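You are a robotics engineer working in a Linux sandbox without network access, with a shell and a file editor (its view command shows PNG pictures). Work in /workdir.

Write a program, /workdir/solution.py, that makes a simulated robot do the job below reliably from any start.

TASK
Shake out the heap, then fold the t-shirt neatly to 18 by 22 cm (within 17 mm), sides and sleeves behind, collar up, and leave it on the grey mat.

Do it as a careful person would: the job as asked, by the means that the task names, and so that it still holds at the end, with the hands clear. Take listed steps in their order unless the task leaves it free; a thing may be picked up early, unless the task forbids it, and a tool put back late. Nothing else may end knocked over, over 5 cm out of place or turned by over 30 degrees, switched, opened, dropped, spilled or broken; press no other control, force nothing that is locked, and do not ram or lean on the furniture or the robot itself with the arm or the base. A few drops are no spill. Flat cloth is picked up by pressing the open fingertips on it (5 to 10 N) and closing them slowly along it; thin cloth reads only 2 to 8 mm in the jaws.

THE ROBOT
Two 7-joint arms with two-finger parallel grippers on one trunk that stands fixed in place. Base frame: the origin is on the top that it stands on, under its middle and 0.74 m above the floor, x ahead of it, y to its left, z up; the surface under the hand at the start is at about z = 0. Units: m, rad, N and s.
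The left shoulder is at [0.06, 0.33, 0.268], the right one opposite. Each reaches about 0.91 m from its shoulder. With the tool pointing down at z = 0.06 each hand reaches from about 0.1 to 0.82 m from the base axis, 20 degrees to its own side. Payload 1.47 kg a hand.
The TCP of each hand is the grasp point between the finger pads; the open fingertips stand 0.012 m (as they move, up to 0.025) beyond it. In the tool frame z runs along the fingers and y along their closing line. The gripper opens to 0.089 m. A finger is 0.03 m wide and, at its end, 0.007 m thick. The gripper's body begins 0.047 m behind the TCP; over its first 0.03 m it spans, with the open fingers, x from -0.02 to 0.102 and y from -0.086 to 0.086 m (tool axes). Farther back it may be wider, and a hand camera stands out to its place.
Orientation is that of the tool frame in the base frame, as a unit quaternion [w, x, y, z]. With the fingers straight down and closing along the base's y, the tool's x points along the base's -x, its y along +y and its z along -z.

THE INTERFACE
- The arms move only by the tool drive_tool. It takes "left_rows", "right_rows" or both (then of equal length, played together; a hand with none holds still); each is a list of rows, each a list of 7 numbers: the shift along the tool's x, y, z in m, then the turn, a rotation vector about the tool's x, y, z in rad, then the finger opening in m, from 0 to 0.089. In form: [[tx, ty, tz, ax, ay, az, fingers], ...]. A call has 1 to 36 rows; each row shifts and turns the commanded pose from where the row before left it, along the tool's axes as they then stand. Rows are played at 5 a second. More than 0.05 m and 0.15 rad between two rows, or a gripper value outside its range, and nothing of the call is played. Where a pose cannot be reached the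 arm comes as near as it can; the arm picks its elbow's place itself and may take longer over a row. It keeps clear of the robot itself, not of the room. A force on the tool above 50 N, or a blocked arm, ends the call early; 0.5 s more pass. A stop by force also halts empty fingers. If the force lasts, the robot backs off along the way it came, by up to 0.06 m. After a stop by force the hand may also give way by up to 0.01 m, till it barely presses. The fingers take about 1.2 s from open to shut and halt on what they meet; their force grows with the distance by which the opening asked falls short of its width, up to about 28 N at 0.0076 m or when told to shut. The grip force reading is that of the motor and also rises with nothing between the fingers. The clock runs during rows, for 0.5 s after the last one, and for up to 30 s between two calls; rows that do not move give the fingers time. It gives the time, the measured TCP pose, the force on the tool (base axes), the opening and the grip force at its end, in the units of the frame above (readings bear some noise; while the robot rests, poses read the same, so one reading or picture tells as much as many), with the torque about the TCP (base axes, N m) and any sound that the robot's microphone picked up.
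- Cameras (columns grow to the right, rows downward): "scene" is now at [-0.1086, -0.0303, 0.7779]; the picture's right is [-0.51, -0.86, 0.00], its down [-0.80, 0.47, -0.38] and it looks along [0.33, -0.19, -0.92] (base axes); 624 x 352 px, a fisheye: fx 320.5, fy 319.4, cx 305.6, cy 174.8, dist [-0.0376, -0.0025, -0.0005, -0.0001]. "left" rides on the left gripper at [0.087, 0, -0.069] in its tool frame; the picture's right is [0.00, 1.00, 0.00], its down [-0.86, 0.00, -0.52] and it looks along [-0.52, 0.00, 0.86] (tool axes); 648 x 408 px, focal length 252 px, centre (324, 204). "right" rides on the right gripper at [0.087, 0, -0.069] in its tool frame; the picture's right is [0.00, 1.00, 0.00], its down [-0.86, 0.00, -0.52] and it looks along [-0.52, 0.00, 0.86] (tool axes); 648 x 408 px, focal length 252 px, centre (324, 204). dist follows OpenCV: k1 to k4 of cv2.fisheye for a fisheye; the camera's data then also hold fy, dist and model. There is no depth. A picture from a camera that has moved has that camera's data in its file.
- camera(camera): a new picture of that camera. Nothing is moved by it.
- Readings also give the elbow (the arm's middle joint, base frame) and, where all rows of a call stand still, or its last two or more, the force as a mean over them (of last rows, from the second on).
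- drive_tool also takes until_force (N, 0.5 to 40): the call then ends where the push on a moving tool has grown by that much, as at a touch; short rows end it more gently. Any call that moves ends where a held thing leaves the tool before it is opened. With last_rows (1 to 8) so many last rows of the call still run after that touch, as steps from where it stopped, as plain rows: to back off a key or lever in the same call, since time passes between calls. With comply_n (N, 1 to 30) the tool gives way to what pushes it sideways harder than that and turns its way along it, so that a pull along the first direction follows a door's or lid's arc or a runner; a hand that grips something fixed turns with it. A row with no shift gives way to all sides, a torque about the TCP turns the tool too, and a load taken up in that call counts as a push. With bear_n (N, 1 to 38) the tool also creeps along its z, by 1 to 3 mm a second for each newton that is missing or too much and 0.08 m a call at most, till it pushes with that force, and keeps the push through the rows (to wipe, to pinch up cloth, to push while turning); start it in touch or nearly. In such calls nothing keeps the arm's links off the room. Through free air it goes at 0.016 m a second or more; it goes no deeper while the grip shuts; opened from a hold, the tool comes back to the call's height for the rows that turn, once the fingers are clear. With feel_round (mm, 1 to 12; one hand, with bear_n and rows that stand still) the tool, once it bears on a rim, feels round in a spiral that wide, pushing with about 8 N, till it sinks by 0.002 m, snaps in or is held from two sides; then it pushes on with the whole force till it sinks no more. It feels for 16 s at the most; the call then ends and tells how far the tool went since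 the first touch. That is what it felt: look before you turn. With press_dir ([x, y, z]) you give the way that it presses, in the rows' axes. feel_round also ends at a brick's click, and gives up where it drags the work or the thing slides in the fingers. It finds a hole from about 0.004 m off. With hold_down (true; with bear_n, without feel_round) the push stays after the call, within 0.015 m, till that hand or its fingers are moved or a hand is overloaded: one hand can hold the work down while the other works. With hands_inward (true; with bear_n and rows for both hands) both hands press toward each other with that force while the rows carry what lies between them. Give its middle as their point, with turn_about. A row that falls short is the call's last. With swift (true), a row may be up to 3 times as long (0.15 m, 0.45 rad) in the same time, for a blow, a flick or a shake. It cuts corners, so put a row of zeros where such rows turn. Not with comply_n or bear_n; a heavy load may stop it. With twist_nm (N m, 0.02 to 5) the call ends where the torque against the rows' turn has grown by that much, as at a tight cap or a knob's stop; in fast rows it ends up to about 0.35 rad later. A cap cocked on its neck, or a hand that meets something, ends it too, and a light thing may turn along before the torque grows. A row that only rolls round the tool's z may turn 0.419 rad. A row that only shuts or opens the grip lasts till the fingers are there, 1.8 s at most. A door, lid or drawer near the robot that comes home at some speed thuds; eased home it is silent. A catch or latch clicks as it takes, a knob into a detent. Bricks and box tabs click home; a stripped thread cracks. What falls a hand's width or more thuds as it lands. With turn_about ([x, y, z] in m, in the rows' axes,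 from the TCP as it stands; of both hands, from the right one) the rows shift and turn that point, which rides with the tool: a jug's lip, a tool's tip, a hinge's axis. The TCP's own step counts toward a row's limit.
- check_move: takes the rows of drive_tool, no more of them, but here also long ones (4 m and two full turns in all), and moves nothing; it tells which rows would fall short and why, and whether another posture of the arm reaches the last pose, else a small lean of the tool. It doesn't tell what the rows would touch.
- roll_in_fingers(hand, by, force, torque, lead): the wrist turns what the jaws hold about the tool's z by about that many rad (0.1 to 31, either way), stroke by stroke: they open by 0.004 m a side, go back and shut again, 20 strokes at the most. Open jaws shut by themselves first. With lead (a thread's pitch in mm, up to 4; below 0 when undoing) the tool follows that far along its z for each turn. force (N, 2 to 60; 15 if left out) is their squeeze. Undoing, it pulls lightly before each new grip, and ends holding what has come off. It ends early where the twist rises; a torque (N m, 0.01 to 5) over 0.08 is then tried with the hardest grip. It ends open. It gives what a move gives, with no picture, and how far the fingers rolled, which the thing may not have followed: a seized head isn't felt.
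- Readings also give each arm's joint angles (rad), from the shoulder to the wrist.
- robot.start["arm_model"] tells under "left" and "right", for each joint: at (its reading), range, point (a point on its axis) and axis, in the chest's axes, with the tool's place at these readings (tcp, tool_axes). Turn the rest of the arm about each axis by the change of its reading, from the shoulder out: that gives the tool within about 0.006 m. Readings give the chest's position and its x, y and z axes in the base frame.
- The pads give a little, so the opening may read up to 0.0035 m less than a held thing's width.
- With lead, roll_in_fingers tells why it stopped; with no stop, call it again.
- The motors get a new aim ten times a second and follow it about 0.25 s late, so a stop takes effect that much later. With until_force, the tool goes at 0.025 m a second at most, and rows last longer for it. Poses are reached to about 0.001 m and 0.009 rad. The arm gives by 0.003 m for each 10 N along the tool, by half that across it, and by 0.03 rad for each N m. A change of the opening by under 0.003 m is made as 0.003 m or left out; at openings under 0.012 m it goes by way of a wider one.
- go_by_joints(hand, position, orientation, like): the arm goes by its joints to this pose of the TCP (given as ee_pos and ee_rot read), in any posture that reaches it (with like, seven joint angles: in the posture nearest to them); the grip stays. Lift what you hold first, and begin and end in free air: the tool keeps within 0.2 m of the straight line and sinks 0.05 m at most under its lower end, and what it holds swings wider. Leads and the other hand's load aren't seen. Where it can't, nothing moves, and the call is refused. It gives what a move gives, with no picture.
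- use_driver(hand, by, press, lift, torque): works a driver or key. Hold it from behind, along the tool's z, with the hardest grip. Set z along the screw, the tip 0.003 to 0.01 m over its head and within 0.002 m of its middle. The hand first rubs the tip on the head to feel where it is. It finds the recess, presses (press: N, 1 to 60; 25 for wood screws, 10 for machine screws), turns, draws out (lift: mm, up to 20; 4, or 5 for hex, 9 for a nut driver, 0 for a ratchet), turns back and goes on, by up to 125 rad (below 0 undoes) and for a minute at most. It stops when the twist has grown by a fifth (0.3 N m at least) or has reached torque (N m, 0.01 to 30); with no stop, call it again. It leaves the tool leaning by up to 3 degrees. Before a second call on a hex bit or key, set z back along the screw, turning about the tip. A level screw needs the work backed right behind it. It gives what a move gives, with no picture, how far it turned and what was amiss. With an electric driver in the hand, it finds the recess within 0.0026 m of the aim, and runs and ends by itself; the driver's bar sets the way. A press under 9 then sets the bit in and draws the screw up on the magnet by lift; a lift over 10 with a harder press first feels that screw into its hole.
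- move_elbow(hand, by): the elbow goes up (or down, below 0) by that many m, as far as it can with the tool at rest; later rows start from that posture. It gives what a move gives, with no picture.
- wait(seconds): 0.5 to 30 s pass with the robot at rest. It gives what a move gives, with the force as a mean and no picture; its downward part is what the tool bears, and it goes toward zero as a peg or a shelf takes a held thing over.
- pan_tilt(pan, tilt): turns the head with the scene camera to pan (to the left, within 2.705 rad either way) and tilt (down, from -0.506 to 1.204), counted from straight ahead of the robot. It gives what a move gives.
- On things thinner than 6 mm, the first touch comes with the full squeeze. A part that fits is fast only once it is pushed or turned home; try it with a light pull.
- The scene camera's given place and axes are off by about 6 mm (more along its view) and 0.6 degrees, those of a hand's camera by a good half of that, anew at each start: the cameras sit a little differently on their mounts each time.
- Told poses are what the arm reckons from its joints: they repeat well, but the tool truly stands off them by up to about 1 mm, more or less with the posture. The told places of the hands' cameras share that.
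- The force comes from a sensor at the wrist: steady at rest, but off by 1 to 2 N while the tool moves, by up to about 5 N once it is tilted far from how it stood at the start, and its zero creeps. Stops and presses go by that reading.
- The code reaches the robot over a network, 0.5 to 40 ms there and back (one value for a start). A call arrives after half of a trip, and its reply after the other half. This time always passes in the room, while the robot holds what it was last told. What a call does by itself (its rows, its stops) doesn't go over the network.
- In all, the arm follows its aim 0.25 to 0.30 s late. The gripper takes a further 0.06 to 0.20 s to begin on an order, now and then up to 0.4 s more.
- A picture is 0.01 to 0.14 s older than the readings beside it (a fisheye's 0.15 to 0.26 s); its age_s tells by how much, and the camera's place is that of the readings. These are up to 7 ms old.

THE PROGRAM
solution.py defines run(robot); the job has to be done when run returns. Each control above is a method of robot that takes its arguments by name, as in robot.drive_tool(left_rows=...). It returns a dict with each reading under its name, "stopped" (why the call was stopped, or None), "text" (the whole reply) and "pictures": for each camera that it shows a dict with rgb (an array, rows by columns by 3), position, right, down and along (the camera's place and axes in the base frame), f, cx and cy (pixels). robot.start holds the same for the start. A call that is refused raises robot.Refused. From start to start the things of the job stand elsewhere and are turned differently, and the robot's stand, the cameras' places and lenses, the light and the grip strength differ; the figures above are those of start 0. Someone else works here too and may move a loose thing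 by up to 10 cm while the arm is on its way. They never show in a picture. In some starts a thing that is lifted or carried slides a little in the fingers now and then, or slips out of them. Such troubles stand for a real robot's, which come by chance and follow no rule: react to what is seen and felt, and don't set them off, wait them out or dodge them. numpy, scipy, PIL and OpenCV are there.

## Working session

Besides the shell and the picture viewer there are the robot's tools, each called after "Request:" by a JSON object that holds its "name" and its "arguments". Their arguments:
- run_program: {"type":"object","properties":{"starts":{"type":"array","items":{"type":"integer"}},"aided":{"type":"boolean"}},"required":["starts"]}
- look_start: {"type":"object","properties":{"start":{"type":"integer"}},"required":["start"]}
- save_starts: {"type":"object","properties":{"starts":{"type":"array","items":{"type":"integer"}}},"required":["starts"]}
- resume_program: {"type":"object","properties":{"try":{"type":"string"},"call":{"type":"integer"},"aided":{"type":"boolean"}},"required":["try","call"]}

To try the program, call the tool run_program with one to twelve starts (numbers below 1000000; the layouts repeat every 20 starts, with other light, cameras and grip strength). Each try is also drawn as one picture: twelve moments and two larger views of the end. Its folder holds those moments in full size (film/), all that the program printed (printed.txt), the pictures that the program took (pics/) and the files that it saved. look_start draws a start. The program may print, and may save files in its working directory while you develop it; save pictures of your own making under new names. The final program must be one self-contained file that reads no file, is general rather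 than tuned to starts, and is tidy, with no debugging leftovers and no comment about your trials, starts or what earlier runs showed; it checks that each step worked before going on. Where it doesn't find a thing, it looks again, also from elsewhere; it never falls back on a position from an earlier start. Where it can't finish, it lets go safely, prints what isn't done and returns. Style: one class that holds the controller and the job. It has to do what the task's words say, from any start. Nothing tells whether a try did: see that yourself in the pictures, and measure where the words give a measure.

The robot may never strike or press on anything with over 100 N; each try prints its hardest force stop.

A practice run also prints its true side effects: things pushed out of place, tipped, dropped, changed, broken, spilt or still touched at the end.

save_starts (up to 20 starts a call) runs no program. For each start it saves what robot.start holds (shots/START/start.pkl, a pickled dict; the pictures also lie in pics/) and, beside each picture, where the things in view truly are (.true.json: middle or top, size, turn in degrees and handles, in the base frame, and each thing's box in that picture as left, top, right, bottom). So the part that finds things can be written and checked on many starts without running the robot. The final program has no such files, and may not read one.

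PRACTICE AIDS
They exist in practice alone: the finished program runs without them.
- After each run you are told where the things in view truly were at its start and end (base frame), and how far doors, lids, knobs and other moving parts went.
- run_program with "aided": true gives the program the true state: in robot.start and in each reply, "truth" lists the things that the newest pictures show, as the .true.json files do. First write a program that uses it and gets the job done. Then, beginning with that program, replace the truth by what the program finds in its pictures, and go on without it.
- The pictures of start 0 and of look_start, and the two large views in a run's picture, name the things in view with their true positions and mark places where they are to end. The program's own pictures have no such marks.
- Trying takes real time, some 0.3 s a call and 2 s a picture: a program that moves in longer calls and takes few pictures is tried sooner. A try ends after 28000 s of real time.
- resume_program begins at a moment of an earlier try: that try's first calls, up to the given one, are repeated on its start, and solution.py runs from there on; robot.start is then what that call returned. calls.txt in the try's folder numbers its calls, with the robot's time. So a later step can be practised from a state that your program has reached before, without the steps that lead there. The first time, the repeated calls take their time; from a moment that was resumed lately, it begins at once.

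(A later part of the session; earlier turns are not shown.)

```bash
cd /workdir && ls -la . src dev runs | head -150 && cat src/a_geometry.py
```

```text
.:
total 92
drwxr-xr-x  8 agent agent  4096 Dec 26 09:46 .
drwxr-xr-x 22 root  root   4096 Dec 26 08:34 ..
drwxr-xr-x  2 agent agent  4096 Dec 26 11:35 dev
drwxr-xr-x  2 agent agent  4096 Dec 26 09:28 pics
drwxr-xr-x 70 agent agent  4096 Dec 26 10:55 runs
drwxr-xr-x 26 agent agent  4096 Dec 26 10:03 shots
-rw-r--r--  1 agent agent 57426 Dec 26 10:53 solution.py
drwxr-xr-x  2 agent agent  4096 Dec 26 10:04 src
drwxr-xr-x  3 agent agent  4096 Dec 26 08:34 start0

dev:
total 112
drwxr-xr-x 2 agent agent 4096 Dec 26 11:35 .
drwxr-xr-x 8 agent agent 4096 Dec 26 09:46 ..
-rw-r--r-- 1 agent agent 1587 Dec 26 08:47 armdata.py
-rw-r--r-- 1 agent agent  958 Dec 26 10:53 b1.py
-rw-r--r-- 1 agent agent  881 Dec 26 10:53 build.py
-rw-r--r-- 1 agent agent  701 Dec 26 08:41 e1.py
-rw-r--r-- 1 agent agent 2898 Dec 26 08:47 e2.py
-rw-r--r-- 1 agent agent 3241 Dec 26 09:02 e3.py
-rw-r--r-- 1 agent agent  332 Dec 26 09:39 e4.py
-rw-r--r-- 1 agent agent 1139 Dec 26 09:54 e5.py
-rw-r--r-- 1 agent agent 2263 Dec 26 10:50 feas.py
-rw-r--r-- 1 agent agent 1086 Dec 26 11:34 fl.py
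-rw-r--r-- 1 agent agent  980 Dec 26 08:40 geo.py
-rw-r--r-- 1 agent agent 1671 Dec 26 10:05 hook.py
-rw-r--r-- 1 agent agent 1279 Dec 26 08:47 kin.py
-rw-r--r-- 1 agent agent 3424 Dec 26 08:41 lib0.py
-rw-r--r-- 1 agent agent 1272 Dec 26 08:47 lib1.py
-rw-r--r-- 1 agent agent 3704 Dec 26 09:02 lib2.py
-rw-r--r-- 1 agent agent 1571 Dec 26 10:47 lk.py
-rw-r--r-- 1 agent agent  536 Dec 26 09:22 looks.py
-rw-r--r-- 1 agent agent 1238 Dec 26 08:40 maps.py
-rw-r--r-- 1 agent agent 2543 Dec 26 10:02 mock.py
-rw-r--r-- 1 agent agent  891 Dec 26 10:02 off.py
-rw-r--r-- 1 agent agent  743 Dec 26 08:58 sheet.py
-rw-r--r-- 1 agent agent 1139 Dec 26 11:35 sn.py
-rw-r--r-- 1 agent agent  480 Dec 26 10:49 t.py
-rw-r--r-- 1 agent agent  813 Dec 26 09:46 t2.py
-rw-r--r-- 1 agent agent  506 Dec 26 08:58 tr.py

runs:
total 280
drwxr-xr-x 70 agent agent 4096 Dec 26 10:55 .
drwxr-xr-x  8 agent agent 4096 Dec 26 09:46 ..
drwxr-xr-x  3 agent agent 4096 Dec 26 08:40 002_start1
drwxr-xr-x  4 agent agent 4096 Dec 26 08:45 003_start7
drwxr-xr-x  4 agent agent 4096 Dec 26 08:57 004_start1
drwxr-xr-x  4 agent agent 4096 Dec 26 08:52 004_start11
drwxr-xr-x  4 agent agent 4096 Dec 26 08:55 004_start7
drwxr-xr-x  4 agent agent 4096 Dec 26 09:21 005_start1
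drwxr-xr-x  4 agent agent 4096 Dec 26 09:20 005_start11
drwxr-xr-x  4 agent agent 4096 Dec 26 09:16 005_start12
drwxr-xr-x  4 agent agent 4096 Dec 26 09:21 005_start19
drwxr-xr-x  4 agent agent 4096 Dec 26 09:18 005_start21
drwxr-xr-x  4 agent agent 4096 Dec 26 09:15 005_start27
drwxr-xr-x  4 agent agent 4096 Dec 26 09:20 005_start31
drwxr-xr-x  4 agent agent 4096 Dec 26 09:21 005_start32
drwxr-xr-x  4 agent agent 4096 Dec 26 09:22 005_start39
drwxr-xr-x  4 agent agent 4096 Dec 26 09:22 005_start41
drwxr-xr-x  4 agent agent 4096 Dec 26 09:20 005_start47
drwxr-xr-x  4 agent agent 4096 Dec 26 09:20 005_start7
drwxr-xr-x  4 agent agent 4096 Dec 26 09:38 006_start0
drwxr-xr-x  4 agent agent 4096 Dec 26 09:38 006_start1
drwxr-xr-x  4 agent agent 4096 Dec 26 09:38 006_start11
drwxr-xr-x  4 agent agent 4096 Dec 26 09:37 006_start14
drwxr-xr-x  4 agent agent 4096 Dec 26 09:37 006_start18
drwxr-xr-x  4 agent agent 4096 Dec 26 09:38 006_start2
drwxr-xr-x  4 agent agent 4096 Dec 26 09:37 006_start3
drwxr-xr-x  4 agent agent 4096 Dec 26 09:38 006_start4
drwxr-xr-x  4 agent agent 4096 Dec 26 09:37 006_start5
drwxr-xr-x  4 agent agent 4096 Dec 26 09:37 006_start6
drwxr-xr-x  4 agent agent 4096 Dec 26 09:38 006_start8
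drwxr-xr-x  4 agent agent 4096 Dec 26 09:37 006_start9
drwxr-xr-x  4 agent agent 4096 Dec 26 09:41 007_start0
drwxr-xr-x  4 agent agent 4096 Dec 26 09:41 007_start1
drwxr-xr-x  4 agent agent 4096 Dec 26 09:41 007_start11
drwxr-xr-x  4 agent agent 4096 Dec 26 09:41 007_start14
drwxr-xr-x  4 agent agent 4096 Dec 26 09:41 007_start18
drwxr-xr-x  4 agent agent 4096 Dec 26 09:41 007_start2
drwxr-xr-x  4 agent agent 4096 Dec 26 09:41 007_start3
drwxr-xr-x  4 agent agent 4096 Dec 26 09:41 007_start4
drwxr-xr-x  4 agent agent 4096 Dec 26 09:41 007_start5
drwxr-xr-x  4 agent agent 4096 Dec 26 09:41 007_start6
drwxr-xr-x  4 agent agent 4096 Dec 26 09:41 007_start8
drwxr-xr-x  4 agent agent 4096 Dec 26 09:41 007_start9
drwxr-xr-x  4 agent agent 4096 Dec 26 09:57 008_start1
drwxr-xr-x  4 agent agent 4096 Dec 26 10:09 011_start3
drwxr-xr-x  4 agent agent 4096 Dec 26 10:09 011_start4
drwxr-xr-x  4 agent agent 4096 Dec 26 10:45 012_start1
drwxr-xr-x  4 agent agent 4096 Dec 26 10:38 012_start11
drwxr-xr-x  4 agent agent 4096 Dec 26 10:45 012_start12
drwxr-xr-x  4 agent agent 4096 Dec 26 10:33 012_start19
drwxr-xr-x  4 agent agent 4096 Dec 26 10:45 012_start21
drwxr-xr-x  4 agent agent 4096 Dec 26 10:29 012_start27
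drwxr-xr-x  4 agent agent 4096 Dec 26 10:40 012_start3
drwxr-xr-x  4 agent agent 4096 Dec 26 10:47 012_start31
drwxr-xr-x  4 agent agent 4096 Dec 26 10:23 012_start39
drwxr-xr-x  4 agent agent 4096 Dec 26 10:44 012_start6
drwxr-xr-x  4 agent agent 4096 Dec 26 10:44 012_start7
drwxr-xr-x  4 agent agent 4096 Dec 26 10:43 012_start8
drwxr-xr-x  4 agent agent 4096 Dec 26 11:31 013_start1
drwxr-xr-x  4 agent agent 4096 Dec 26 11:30 013_start11
drwxr-xr-x  4 agent agent 4096 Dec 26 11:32 013_start12
drwxr-xr-x  4 agent agent 4096 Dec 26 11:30 013_start19
drwxr-xr-x  4 agent agent 4096 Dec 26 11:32 013_start21
drwxr-xr-x  4 agent agent 4096 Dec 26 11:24 013_start27
drwxr-xr-x  4 agent agent 4096 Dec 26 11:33 013_start3
drwxr-xr-x  4 agent agent 4096 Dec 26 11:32 013_start31
drwxr-xr-x  4 agent agent 4096 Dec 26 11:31 013_start39
drwxr-xr-x  4 agent agent 4096 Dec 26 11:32 013_start6
drwxr-xr-x  4 agent agent 4096 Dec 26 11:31 013_start7
drwxr-xr-x  4 agent agent 4096 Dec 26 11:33 013_start8

src:
total 68
drwxr-xr-x 2 agent agent  4096 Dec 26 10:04 .
drwxr-xr-x 8 agent agent  4096 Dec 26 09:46 ..
-rw-r--r-- 1 agent agent  7857 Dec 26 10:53 a_geometry.py
-rw-r--r-- 1 agent agent  8576 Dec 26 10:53 b_vision.py
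-rw-r--r-- 1 agent agent 27202 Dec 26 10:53 c_job.py
-rw-r--r-- 1 agent agent  8357 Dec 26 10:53 d_fold.py
"""Shake out a heaped t-shirt, fold it to a neat rectangle and leave it on the grey mat.

A pose of a hand is [x, y, z, yaw, lean_x, lean_y]: yaw is the heading of the hand's camera side and
lean the direction and angle by which the fingers point away from straight down.  A frame is
[x, y, heading]; a frame of the shirt has its origin in the middle of the hem and heads to the collar.
"""
import itertools
from types import SimpleNamespace

import cv2
import numpy as np
from scipy import ndimage, optimize
from scipy.spatial.transform import Rotation

# The robot.
HANDS = ("left", "right")
SHOULDER = {"left": np.array([0.06, 0.33]), "right": np.array([0.06, -0.33])}
SHOULDER_HEIGHT, UPPER_ARM, FOREARM = 0.268, 0.298, 0.351
POSTS = np.array([[0.06, 0.33, 0.07], [0.06, -0.33, 0.07], [0.0, 0.0, 0.06], [0.045, 0.0, 0.035]])
REST = {"left": np.array([0.47, 0.35, 0.3, 0, 0, 0]), "right": np.array([0.47, -0.35, 0.3, 0, 0, 0])}
MIDDLE = np.array([0.38, 0.02])    # where both hands work best
PLAIN_POSTURE = [0.0, 0.0, 0.0, 1.4, 0.0, 1.4, 0.0]
WRIST_RANGE = 2.75
WIDE, SPAN = 0.089, 0.04          # finger openings for looking and for pinching
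TOUCH, HOVER = 0.028, 0.12        # tool heights with shut fingertips on the top, and above the cloth
COMFORT = 0.04                    # a clearance beyond which more is no better

# The shirt: half of its outline from the hem to the collar, and the size asked for.
HALF_OUTLINE = np.array([[0, 0], [0.158, 0], [0.158, 0.26], [0.2, 0.25], [0.25, 0.33], [0.137, 0.4],
                         [0.062, 0.428], [0.052, 0.445], [0.04, 0.432], [0, 0.429]])
WIDTH, LENGTH, TOLERANCE = 0.18, 0.22, 0.017

# The grid on which the table is seen from above.
CELL, GRID_CORNER = 0.002, np.array([-0.4, -1.0])
GRID = np.stack(np.mgrid[0:700, 0:1000], -1) * CELL + GRID_CORNER


def unit(angle):
    return np.stack([np.cos(angle), np.sin(angle)], -1)


def heading(vector):
    return np.arctan2(vector[..., 1], vector[..., 0])


def norm(vector):
    return np.sqrt((vector * vector).sum(-1))


def wrap(angle):
    return (angle + np.pi) % (2 * np.pi) - np.pi


def turned(frame, vectors):
    """Vectors (across, along) of one or many frames, in base axes."""
    along = unit(np.asarray(frame)[..., 2, None])
    vectors = np.asarray(vectors, float)
    return vectors[..., :1] * along[..., ::-1] * [1, -1] + vectors[..., 1:] * along


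def place(frame, points):
    return np.asarray(frame)[..., None, :2] + turned(frame, points)


def local(frame, points):
    """Points of the base frame as (across, along) of a frame."""
    return (points - frame[:2]) @ unit(np.array([frame[2] - np.pi / 2, frame[2]])).T


def place_poses(frame, poses):
    """Hand poses given in one or many frames, in the base frame."""
    poses = np.asarray(poses, float)
    yaw = poses[:, 3] + np.asarray(frame)[..., 2, None] - np.pi / 2
    return np.concatenate([place(frame, poses[:, :2]), np.stack([poses[:, 2] + 0 * yaw, yaw], -1),
                           turned(frame, poses[:, 4:])], -1)


def inside(box, points):
    """How far points lie inside a box (frame, low corner, high corner); below zero outside."""
    at = local(box.frame, points)
    return np.minimum(at - box.low, box.high - at).min(-1)


def sample(field, points):
    cells = np.moveaxis((np.asarray(points) - GRID_CORNER) / CELL, -1, 0)
    return ndimage.map_coordinates(field, cells.reshape(2, -1), order=1, mode="nearest").reshape(cells.shape[1:])


def distance_from(mask):
    return np.minimum(cv2.distanceTransform((~mask).astype(np.uint8), cv2.DIST_L2, 5) * CELL, 1.0)


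def edge_points(corners, spacing=0.005):
    """Evenly spaced points of a counter-clockwise polygon, with their outward normals."""
    points, normals = [], []
    for a, b in zip(corners, np.roll(corners, -1, 0)):
        count = round(norm(b - a) / spacing)
        points += [a + (b - a) * (i + 0.5) / count for i in range(count)]
        normals += [unit(heading(b - a) - np.pi / 2)] * count
    return np.array(points), np.array(normals)


OUTLINE, NORMALS = edge_points(np.vstack([HALF_OUTLINE, HALF_OUTLINE[-2:0:-1] * [-1, 1]]))
YOKE = OUTLINE[:, 1] > 0.385
BODY = OUTLINE[:, 1] < 0.23


# ---------------------------------------------------------------- the arms

def arm_shape(radius, height, lean):
    """For a tool at that distance from its shoulder: how far the wrist is from the shoulder and
    how far the elbow stands out toward the tool."""
    out = radius - 0.25 * np.sin(lean) - 0.076 * np.cos(lean)
    up = height + 0.25 * np.cos(lean) - 0.076 * np.sin(lean) - SHOULDER_HEIGHT
    stretch = np.hypot(out, up) + 1e-9
    cosine = (UPPER_ARM ** 2 + stretch ** 2 - FOREARM ** 2) / (2 * UPPER_ARM * stretch)
    return stretch, UPPER_ARM * np.cos(np.arctan2(up, out) + np.arccos(np.clip(cosine, -1, 1)))


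def lean_limits():
    """By radius and height in cm: the least outward lean that keeps the arm from stretching out,
    and the most that keeps its elbow from swinging back."""
    radius, height, lean = np.mgrid[0:1:0.01, 0:0.7:0.01, -0.5:0.85:0.01]
    stretch, elbow = arm_shape(radius, height, lean)
    least = np.where((stretch > 0.615) & (radius > 0.3), lean, -0.5).max(-1)
    most = np.where((elbow < -0.15) | (stretch < 0.12), lean, 0.85).min(-1)
    return least, most


LEAST_LEAN, MOST_LEAN = lean_limits()


def full_lean(hand, pose):
    """The lean of a pose with what the arm needs added, and the arm's distance and direction."""
    radius = norm(pose[..., :2] - SHOULDER[hand])
    out = (pose[..., :2] - SHOULDER[hand]) / (radius[..., None] + 1e-9)
    at = np.stack([radius, pose[..., 2]]).reshape(2, -1) / 0.01
    least, most = (ndimage.map_coordinates(table, at, order=1, mode="nearest").reshape(radius.shape)
                   for table in (LEAST_LEAN, MOST_LEAN))
    asked = (pose[..., 4:] * out).sum(-1)
    added = np.clip(asked, least, np.maximum(least, most)) - asked
    added *= np.clip((pose[..., 2] - 0.035) / 0.03, 0, 1)
    return pose[..., 4:] + added[..., None] * out, radius, out


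def wrist_angle(hand, pose):
    return pose[..., 3] - heading(pose[..., :2] - SHOULDER[hand])


def orientation(hand, pose):
    twist = wrist_angle(hand, pose)
    yaw = pose[3] - twist + np.clip(twist, -WRIST_RANGE, WRIST_RANGE)
    lean = full_lean(hand, pose)[0]
    return Rotation.from_rotvec([lean[1], -lean[0], 0]) * Rotation.from_euler("xz", [np.pi, yaw])


DISC_RADII = np.array([0.042, 0.042, 0.04, 0.055, 0.055, 0.055, 0.055, 0.06])


def arm_discs(hand, pose):
    """Discs that cover an arm seen from above (gripper, camera, wrist, forearm), the place of its
    elbow and what is left of its reach."""
    lean, radius, out = full_lean(hand, pose)
    body, wrist = pose[..., :2] - 0.08 * lean, pose[..., :2] - 0.26 * lean
    jaw = 0.03 * unit(pose[..., 3] + np.pi / 2)
    forearm = [wrist + (SHOULDER[hand] - wrist) * part for part in (0, 0.17, 0.35, 0.55, 0.75)]
    discs = np.stack([body + jaw, body - jaw, body + 0.07 * unit(pose[..., 3])] + forearm, -2)
    stretch, elbow = arm_shape(radius, pose[..., 2], (lean * out).sum(-1))
    reach = np.minimum(2 * (0.64 - stretch), 0.6 * (radius - 0.18))
    return discs, SHOULDER[hand] + elbow[..., None] * out, reach


def between_arms(left, right):
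    """The gap between the two arms in these poses."""
    a, b = arm_discs("left", left)[0], arm_discs("right", right)[0]
    gaps = norm(a[..., :, None, :] - b[..., None, :, :]) - DISC_RADII[:, None] - DISC_RADII
    return gaps.min((-1, -2))


def unwound(hand, path, flip):
    """A path with the tool turned by flip about its own axis and its yaw counted from the arm's direction."""
    path = path.copy()
    path[..., 3] += flip
    twist = wrist_angle(hand, path)
    middle = (twist.min(-1, keepdims=True) + twist.max(-1, keepdims=True)) / 2
    path[..., 3] += wrap(middle) - middle
    return path
```

```bash
cd /workdir && cat src/b_vision.py
```

```text
# ---------------------------------------------------------------- pictures

def project(picture, points):
    offset = np.asarray(points, np.float32) - np.float32(picture["position"])
    x, y, z = (offset @ np.float32(picture[axis]) for axis in ("right", "down", "along"))
    if picture.get("model") == "fisheye":
        radius = np.hypot(x, y) + 1e-9
        angle = np.arctan2(radius, z)
        scale = angle * np.polyval([*picture["dist"][::-1], 1], angle ** 2) / radius
        scale = np.where(angle < 1.2, scale, 1e4)
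    else:
        scale = 1 / np.maximum(z, 1e-4)
    return np.stack([picture["cx"] + picture["f"] * x * scale,
                     picture["cy"] + picture.get("fy", picture["f"]) * y * scale], -1).astype(np.float32)


def clear_of_fingers(picture, opening):
    """The pixels of a hand's picture that its own fingers don't cover."""
    camera = dict(picture, position=[0.087, 0, -0.069], right=[0, 1, 0], down=[-0.854, 0, -0.52],
                  along=[-0.52, 0, 0.854])
    clear = np.ones(picture["rgb"].shape[:2], np.uint8)
    tip = 0.029 - 0.13 * opening
    for side in (1, -1):
        corners = [[x, side * (opening / 2 + y), z] for x in (-0.018, 0.018)
                   for y, z in ((-0.006, tip), (0.012, tip), (-0.006, -0.05), (0.028, -0.035))]
        cv2.fillConvexPoly(clear, cv2.convexHull(project(camera, corners).astype(np.int32)), 0)
    return clear


def from_above(picture, opening=None, height=0.005):
    """A picture laid onto the table's grid as yellowness, redness and lightness, and what it covers."""
    red, green, blue = np.moveaxis(np.log(cv2.GaussianBlur(np.float32(picture["rgb"]), (0, 0), 0.7) + 6), -1, 0)
    clear = np.ones(red.shape, np.uint8) if opening is None else clear_of_fingers(picture, opening)
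    yellow = 2 * green - red - blue
    others = yellow[(yellow < 0.3) & (clear > 0)]
    yellow -= np.median(others) if others.size else 0
    pixels = project(picture, np.dstack([GRID, np.full(GRID.shape[:2], height)]))
    layers = (cv2.remap(np.float32(layer), pixels, None, cv2.INTER_LINEAR) for layer in (yellow, red - blue, green, clear))
    yellow, red, light, seen = layers
    return SimpleNamespace(yellow=yellow, red=red, light=light, seen=seen > 0.99)


def merged(view, earlier):
    """A view with its gaps filled from an earlier one."""
    if earlier is None:
        return view
    layers = {name: np.where(view.seen, layer, getattr(earlier, name)) for name, layer in vars(view).items()}
    return SimpleNamespace(**layers)


def opened(mask, size):
    return cv2.morphologyEx(mask.astype(np.uint8), cv2.MORPH_OPEN, np.ones((size, size), np.uint8)) > 0


def find_shirt(view):
    """The largest yellow patch of a view, or None."""
    yellow = opened((view.yellow > 0.28) & view.seen, 2)
    contours = cv2.findContours(yellow.astype(np.uint8), cv2.RETR_EXTERNAL, cv2.CHAIN_APPROX_NONE)[0]
    contour = max(contours, key=cv2.contourArea, default=None)
    if contour is None or cv2.contourArea(contour) * CELL ** 2 < 0.002:
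        return None
    mask = cv2.drawContours(np.zeros(yellow.shape, np.uint8), [contour], 0, 1, -1) > 0
    edge = contour[:, 0, ::-1] * CELL + GRID_CORNER
    printed = opened(mask & (view.red < np.median(view.red[mask]) - 1.2), 3)
    outside = distance_from(mask) - distance_from(~mask)
    return SimpleNamespace(mask=mask, edge=edge, cells=GRID[mask], area=mask.sum() * CELL ** 2,
                           middle=(edge.min(0) + edge.max(0)) / 2, print=GRID[printed],
                           outside=cv2.GaussianBlur(outside, (0, 0), 0.7),
                           whole=sample(distance_from(~view.seen), edge).min() > 0.005)


def misfit(shirt, frame, part):
    """How far, on average, a part of the shirt's pattern is from the outline seen."""
    points, normals = OUTLINE[part], NORMALS[part]
    errors = [abs(sample(shirt.outside, place(frame, points + step * normals)) - step) for step in (-0.005, 0.005)]
    return np.minimum((errors[0] + errors[1]) / 2, 0.015).mean(-1)


def refine_pattern(shirt, start, part):
    """The frame near a given one at which a part of the pattern lies best on the outline seen, and its misfit."""
    pivot = OUTLINE[part].mean(0)[None]

    def changed(change):
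        frame = start + change * [1, 1, 5]
        frame[:2] += (turned(start, pivot) - turned(frame, pivot))[0]
        return frame

    found = optimize.minimize(lambda change: misfit(shirt, changed(change), part), np.zeros(3), method="Nelder-Mead",
                              options=dict(initial_simplex=0.005 * np.eye(4, 3), xatol=3e-4, fatol=1e-5))
    return changed(found.x), found.fun


def fit_pattern(shirt, part):
    """The frame at which a part of the pattern lies best on the outline seen, and its misfit."""
    part = np.flatnonzero(part)
    angles = np.arange(0, 2 * np.pi, np.radians(6))
    frames = np.array([[*point, angle] for point in shirt.edge[::3] for angle in angles])
    frames[:, :2] -= turned(frames, OUTLINE[part[len(part) // 2], None])[:, 0]
    rough = misfit(shirt, frames, part[::1 + len(part) // 40])
    return min((refine_pattern(shirt, start, part) for start in frames[np.argsort(rough)[:8]]), key=lambda fit: fit[1])


def find_tips(shirt):
    """The corners that stick out of the outline: where to pinch each, its direction and how blunt it is."""
    hull = cv2.convexHull(np.float32(shirt.edge))[:, 0]
    tips = []
    for point in hull:
        near = shirt.cells[norm(shirt.cells - point) < 0.04]
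        direction = heading(point - near.mean(0))
        tips.append(SimpleNamespace(point=point - 0.012 * unit(direction), direction=direction,
                                    blunt=len(near) * CELL ** 2 / (np.pi * 0.04 ** 2)))
    kept = []
    for tip in sorted(tips, key=lambda tip: tip.blunt):
        if all(norm(tip.point - other.point) > 0.04 for other in kept):
            kept.append(tip)
    return kept


def against_mat(view):
    """Redness and lightness of a view compared with those of the mat, on which the robot stands."""
    ahead = view.seen & (view.yellow < 0.2) & (GRID[..., 0] > 0.09) & (norm(GRID) < 0.24)
    if ahead.sum() < 300:
        return None
    return view.red - np.median(view.red[ahead]), view.light - np.median(view.light[ahead])


def map_table(views):
    """Boxes of the mat, of the table and of the room that the arms may use. Later views count more."""
    red, light, yellow = np.zeros((3, *GRID.shape[:2]), np.float32)
    for view in views:
        colours = against_mat(view)
        if colours:
            red[view.seen], light[view.seen] = (layer[view.seen] for layer in colours)
            yellow[view.seen] = view.yellow[view.seen]
    wood = opened((red > 0.23) & (light > np.maximum(0.4 - 2.4 * red, -1.0)), 2)
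    wood[[0, -1]] = wood[:, [0, -1]] = False
    grey = opened((abs(red) < 0.14) & (abs(light) < 0.4), 3)
    rim = GRID[wood & (distance_from(~wood) < 1.5 * CELL) & (yellow < 0.1)]
    angles = np.radians(np.arange(0, 90, 0.5))
    bins = np.arange(-1.5, 1.5, 0.008)
    frame = np.array([0.18, 0, max(angles, key=lambda angle: sum(
        (np.histogram(rim @ unit(angle + turn), bins)[0] ** 2).sum() for turn in (0, np.pi / 2)))])

    pieces = ndimage.label(wood)[0]
    mat = ndimage.label(grey)[0]
    mat = mat == np.argmax(np.bincount(mat[norm(GRID - frame[:2]) < 0.2])[1:]) + 1
    wood &= np.isin(pieces, pieces[distance_from(mat) < 0.015])

    steps = np.arange(0, 1.1, CELL)
    ends = np.zeros((3, 2, 2))
    for axis, (side, sign) in itertools.product((0, 1), enumerate((-1, 1))):
        rays = np.stack(np.meshgrid(sign * steps, np.arange(-0.55, 0.55, 0.005)), -1)
        rays = place(frame, rays[..., ::-1] if axis else rays)
        on_wood, on_mat, dark = (sample(np.float32(layer), rays) > 0.5
                                 for layer in (wood & (yellow < 0.2), mat, light < -0.35))
        index = np.arange(len(rays))
        first, last = on_wood.argmax(1), len(steps) - 1 - on_wood[:, ::-1].argmax(1)
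        beside_mat = (first > 8) & on_mat[index, first - 8]
        outermost = on_wood.any(1)
        outermost &= abs(last - np.quantile(last[outermost], 0.8)) < 15
        floor = np.mean([dark[i, last[i] + 30:last[i] + 120].sum() / 90 for i in index[outermost]]) > 0.2
        table = np.median(steps[last[outermost]]) + CELL
        rim = np.median(steps[first[beside_mat]]) if beside_mat.any() else table
        ends[:, side, axis] = sign * np.array([rim, table, table + 0.5 * floor])
    return [SimpleNamespace(frame=frame, low=low, high=high) for low, high in ends]
```

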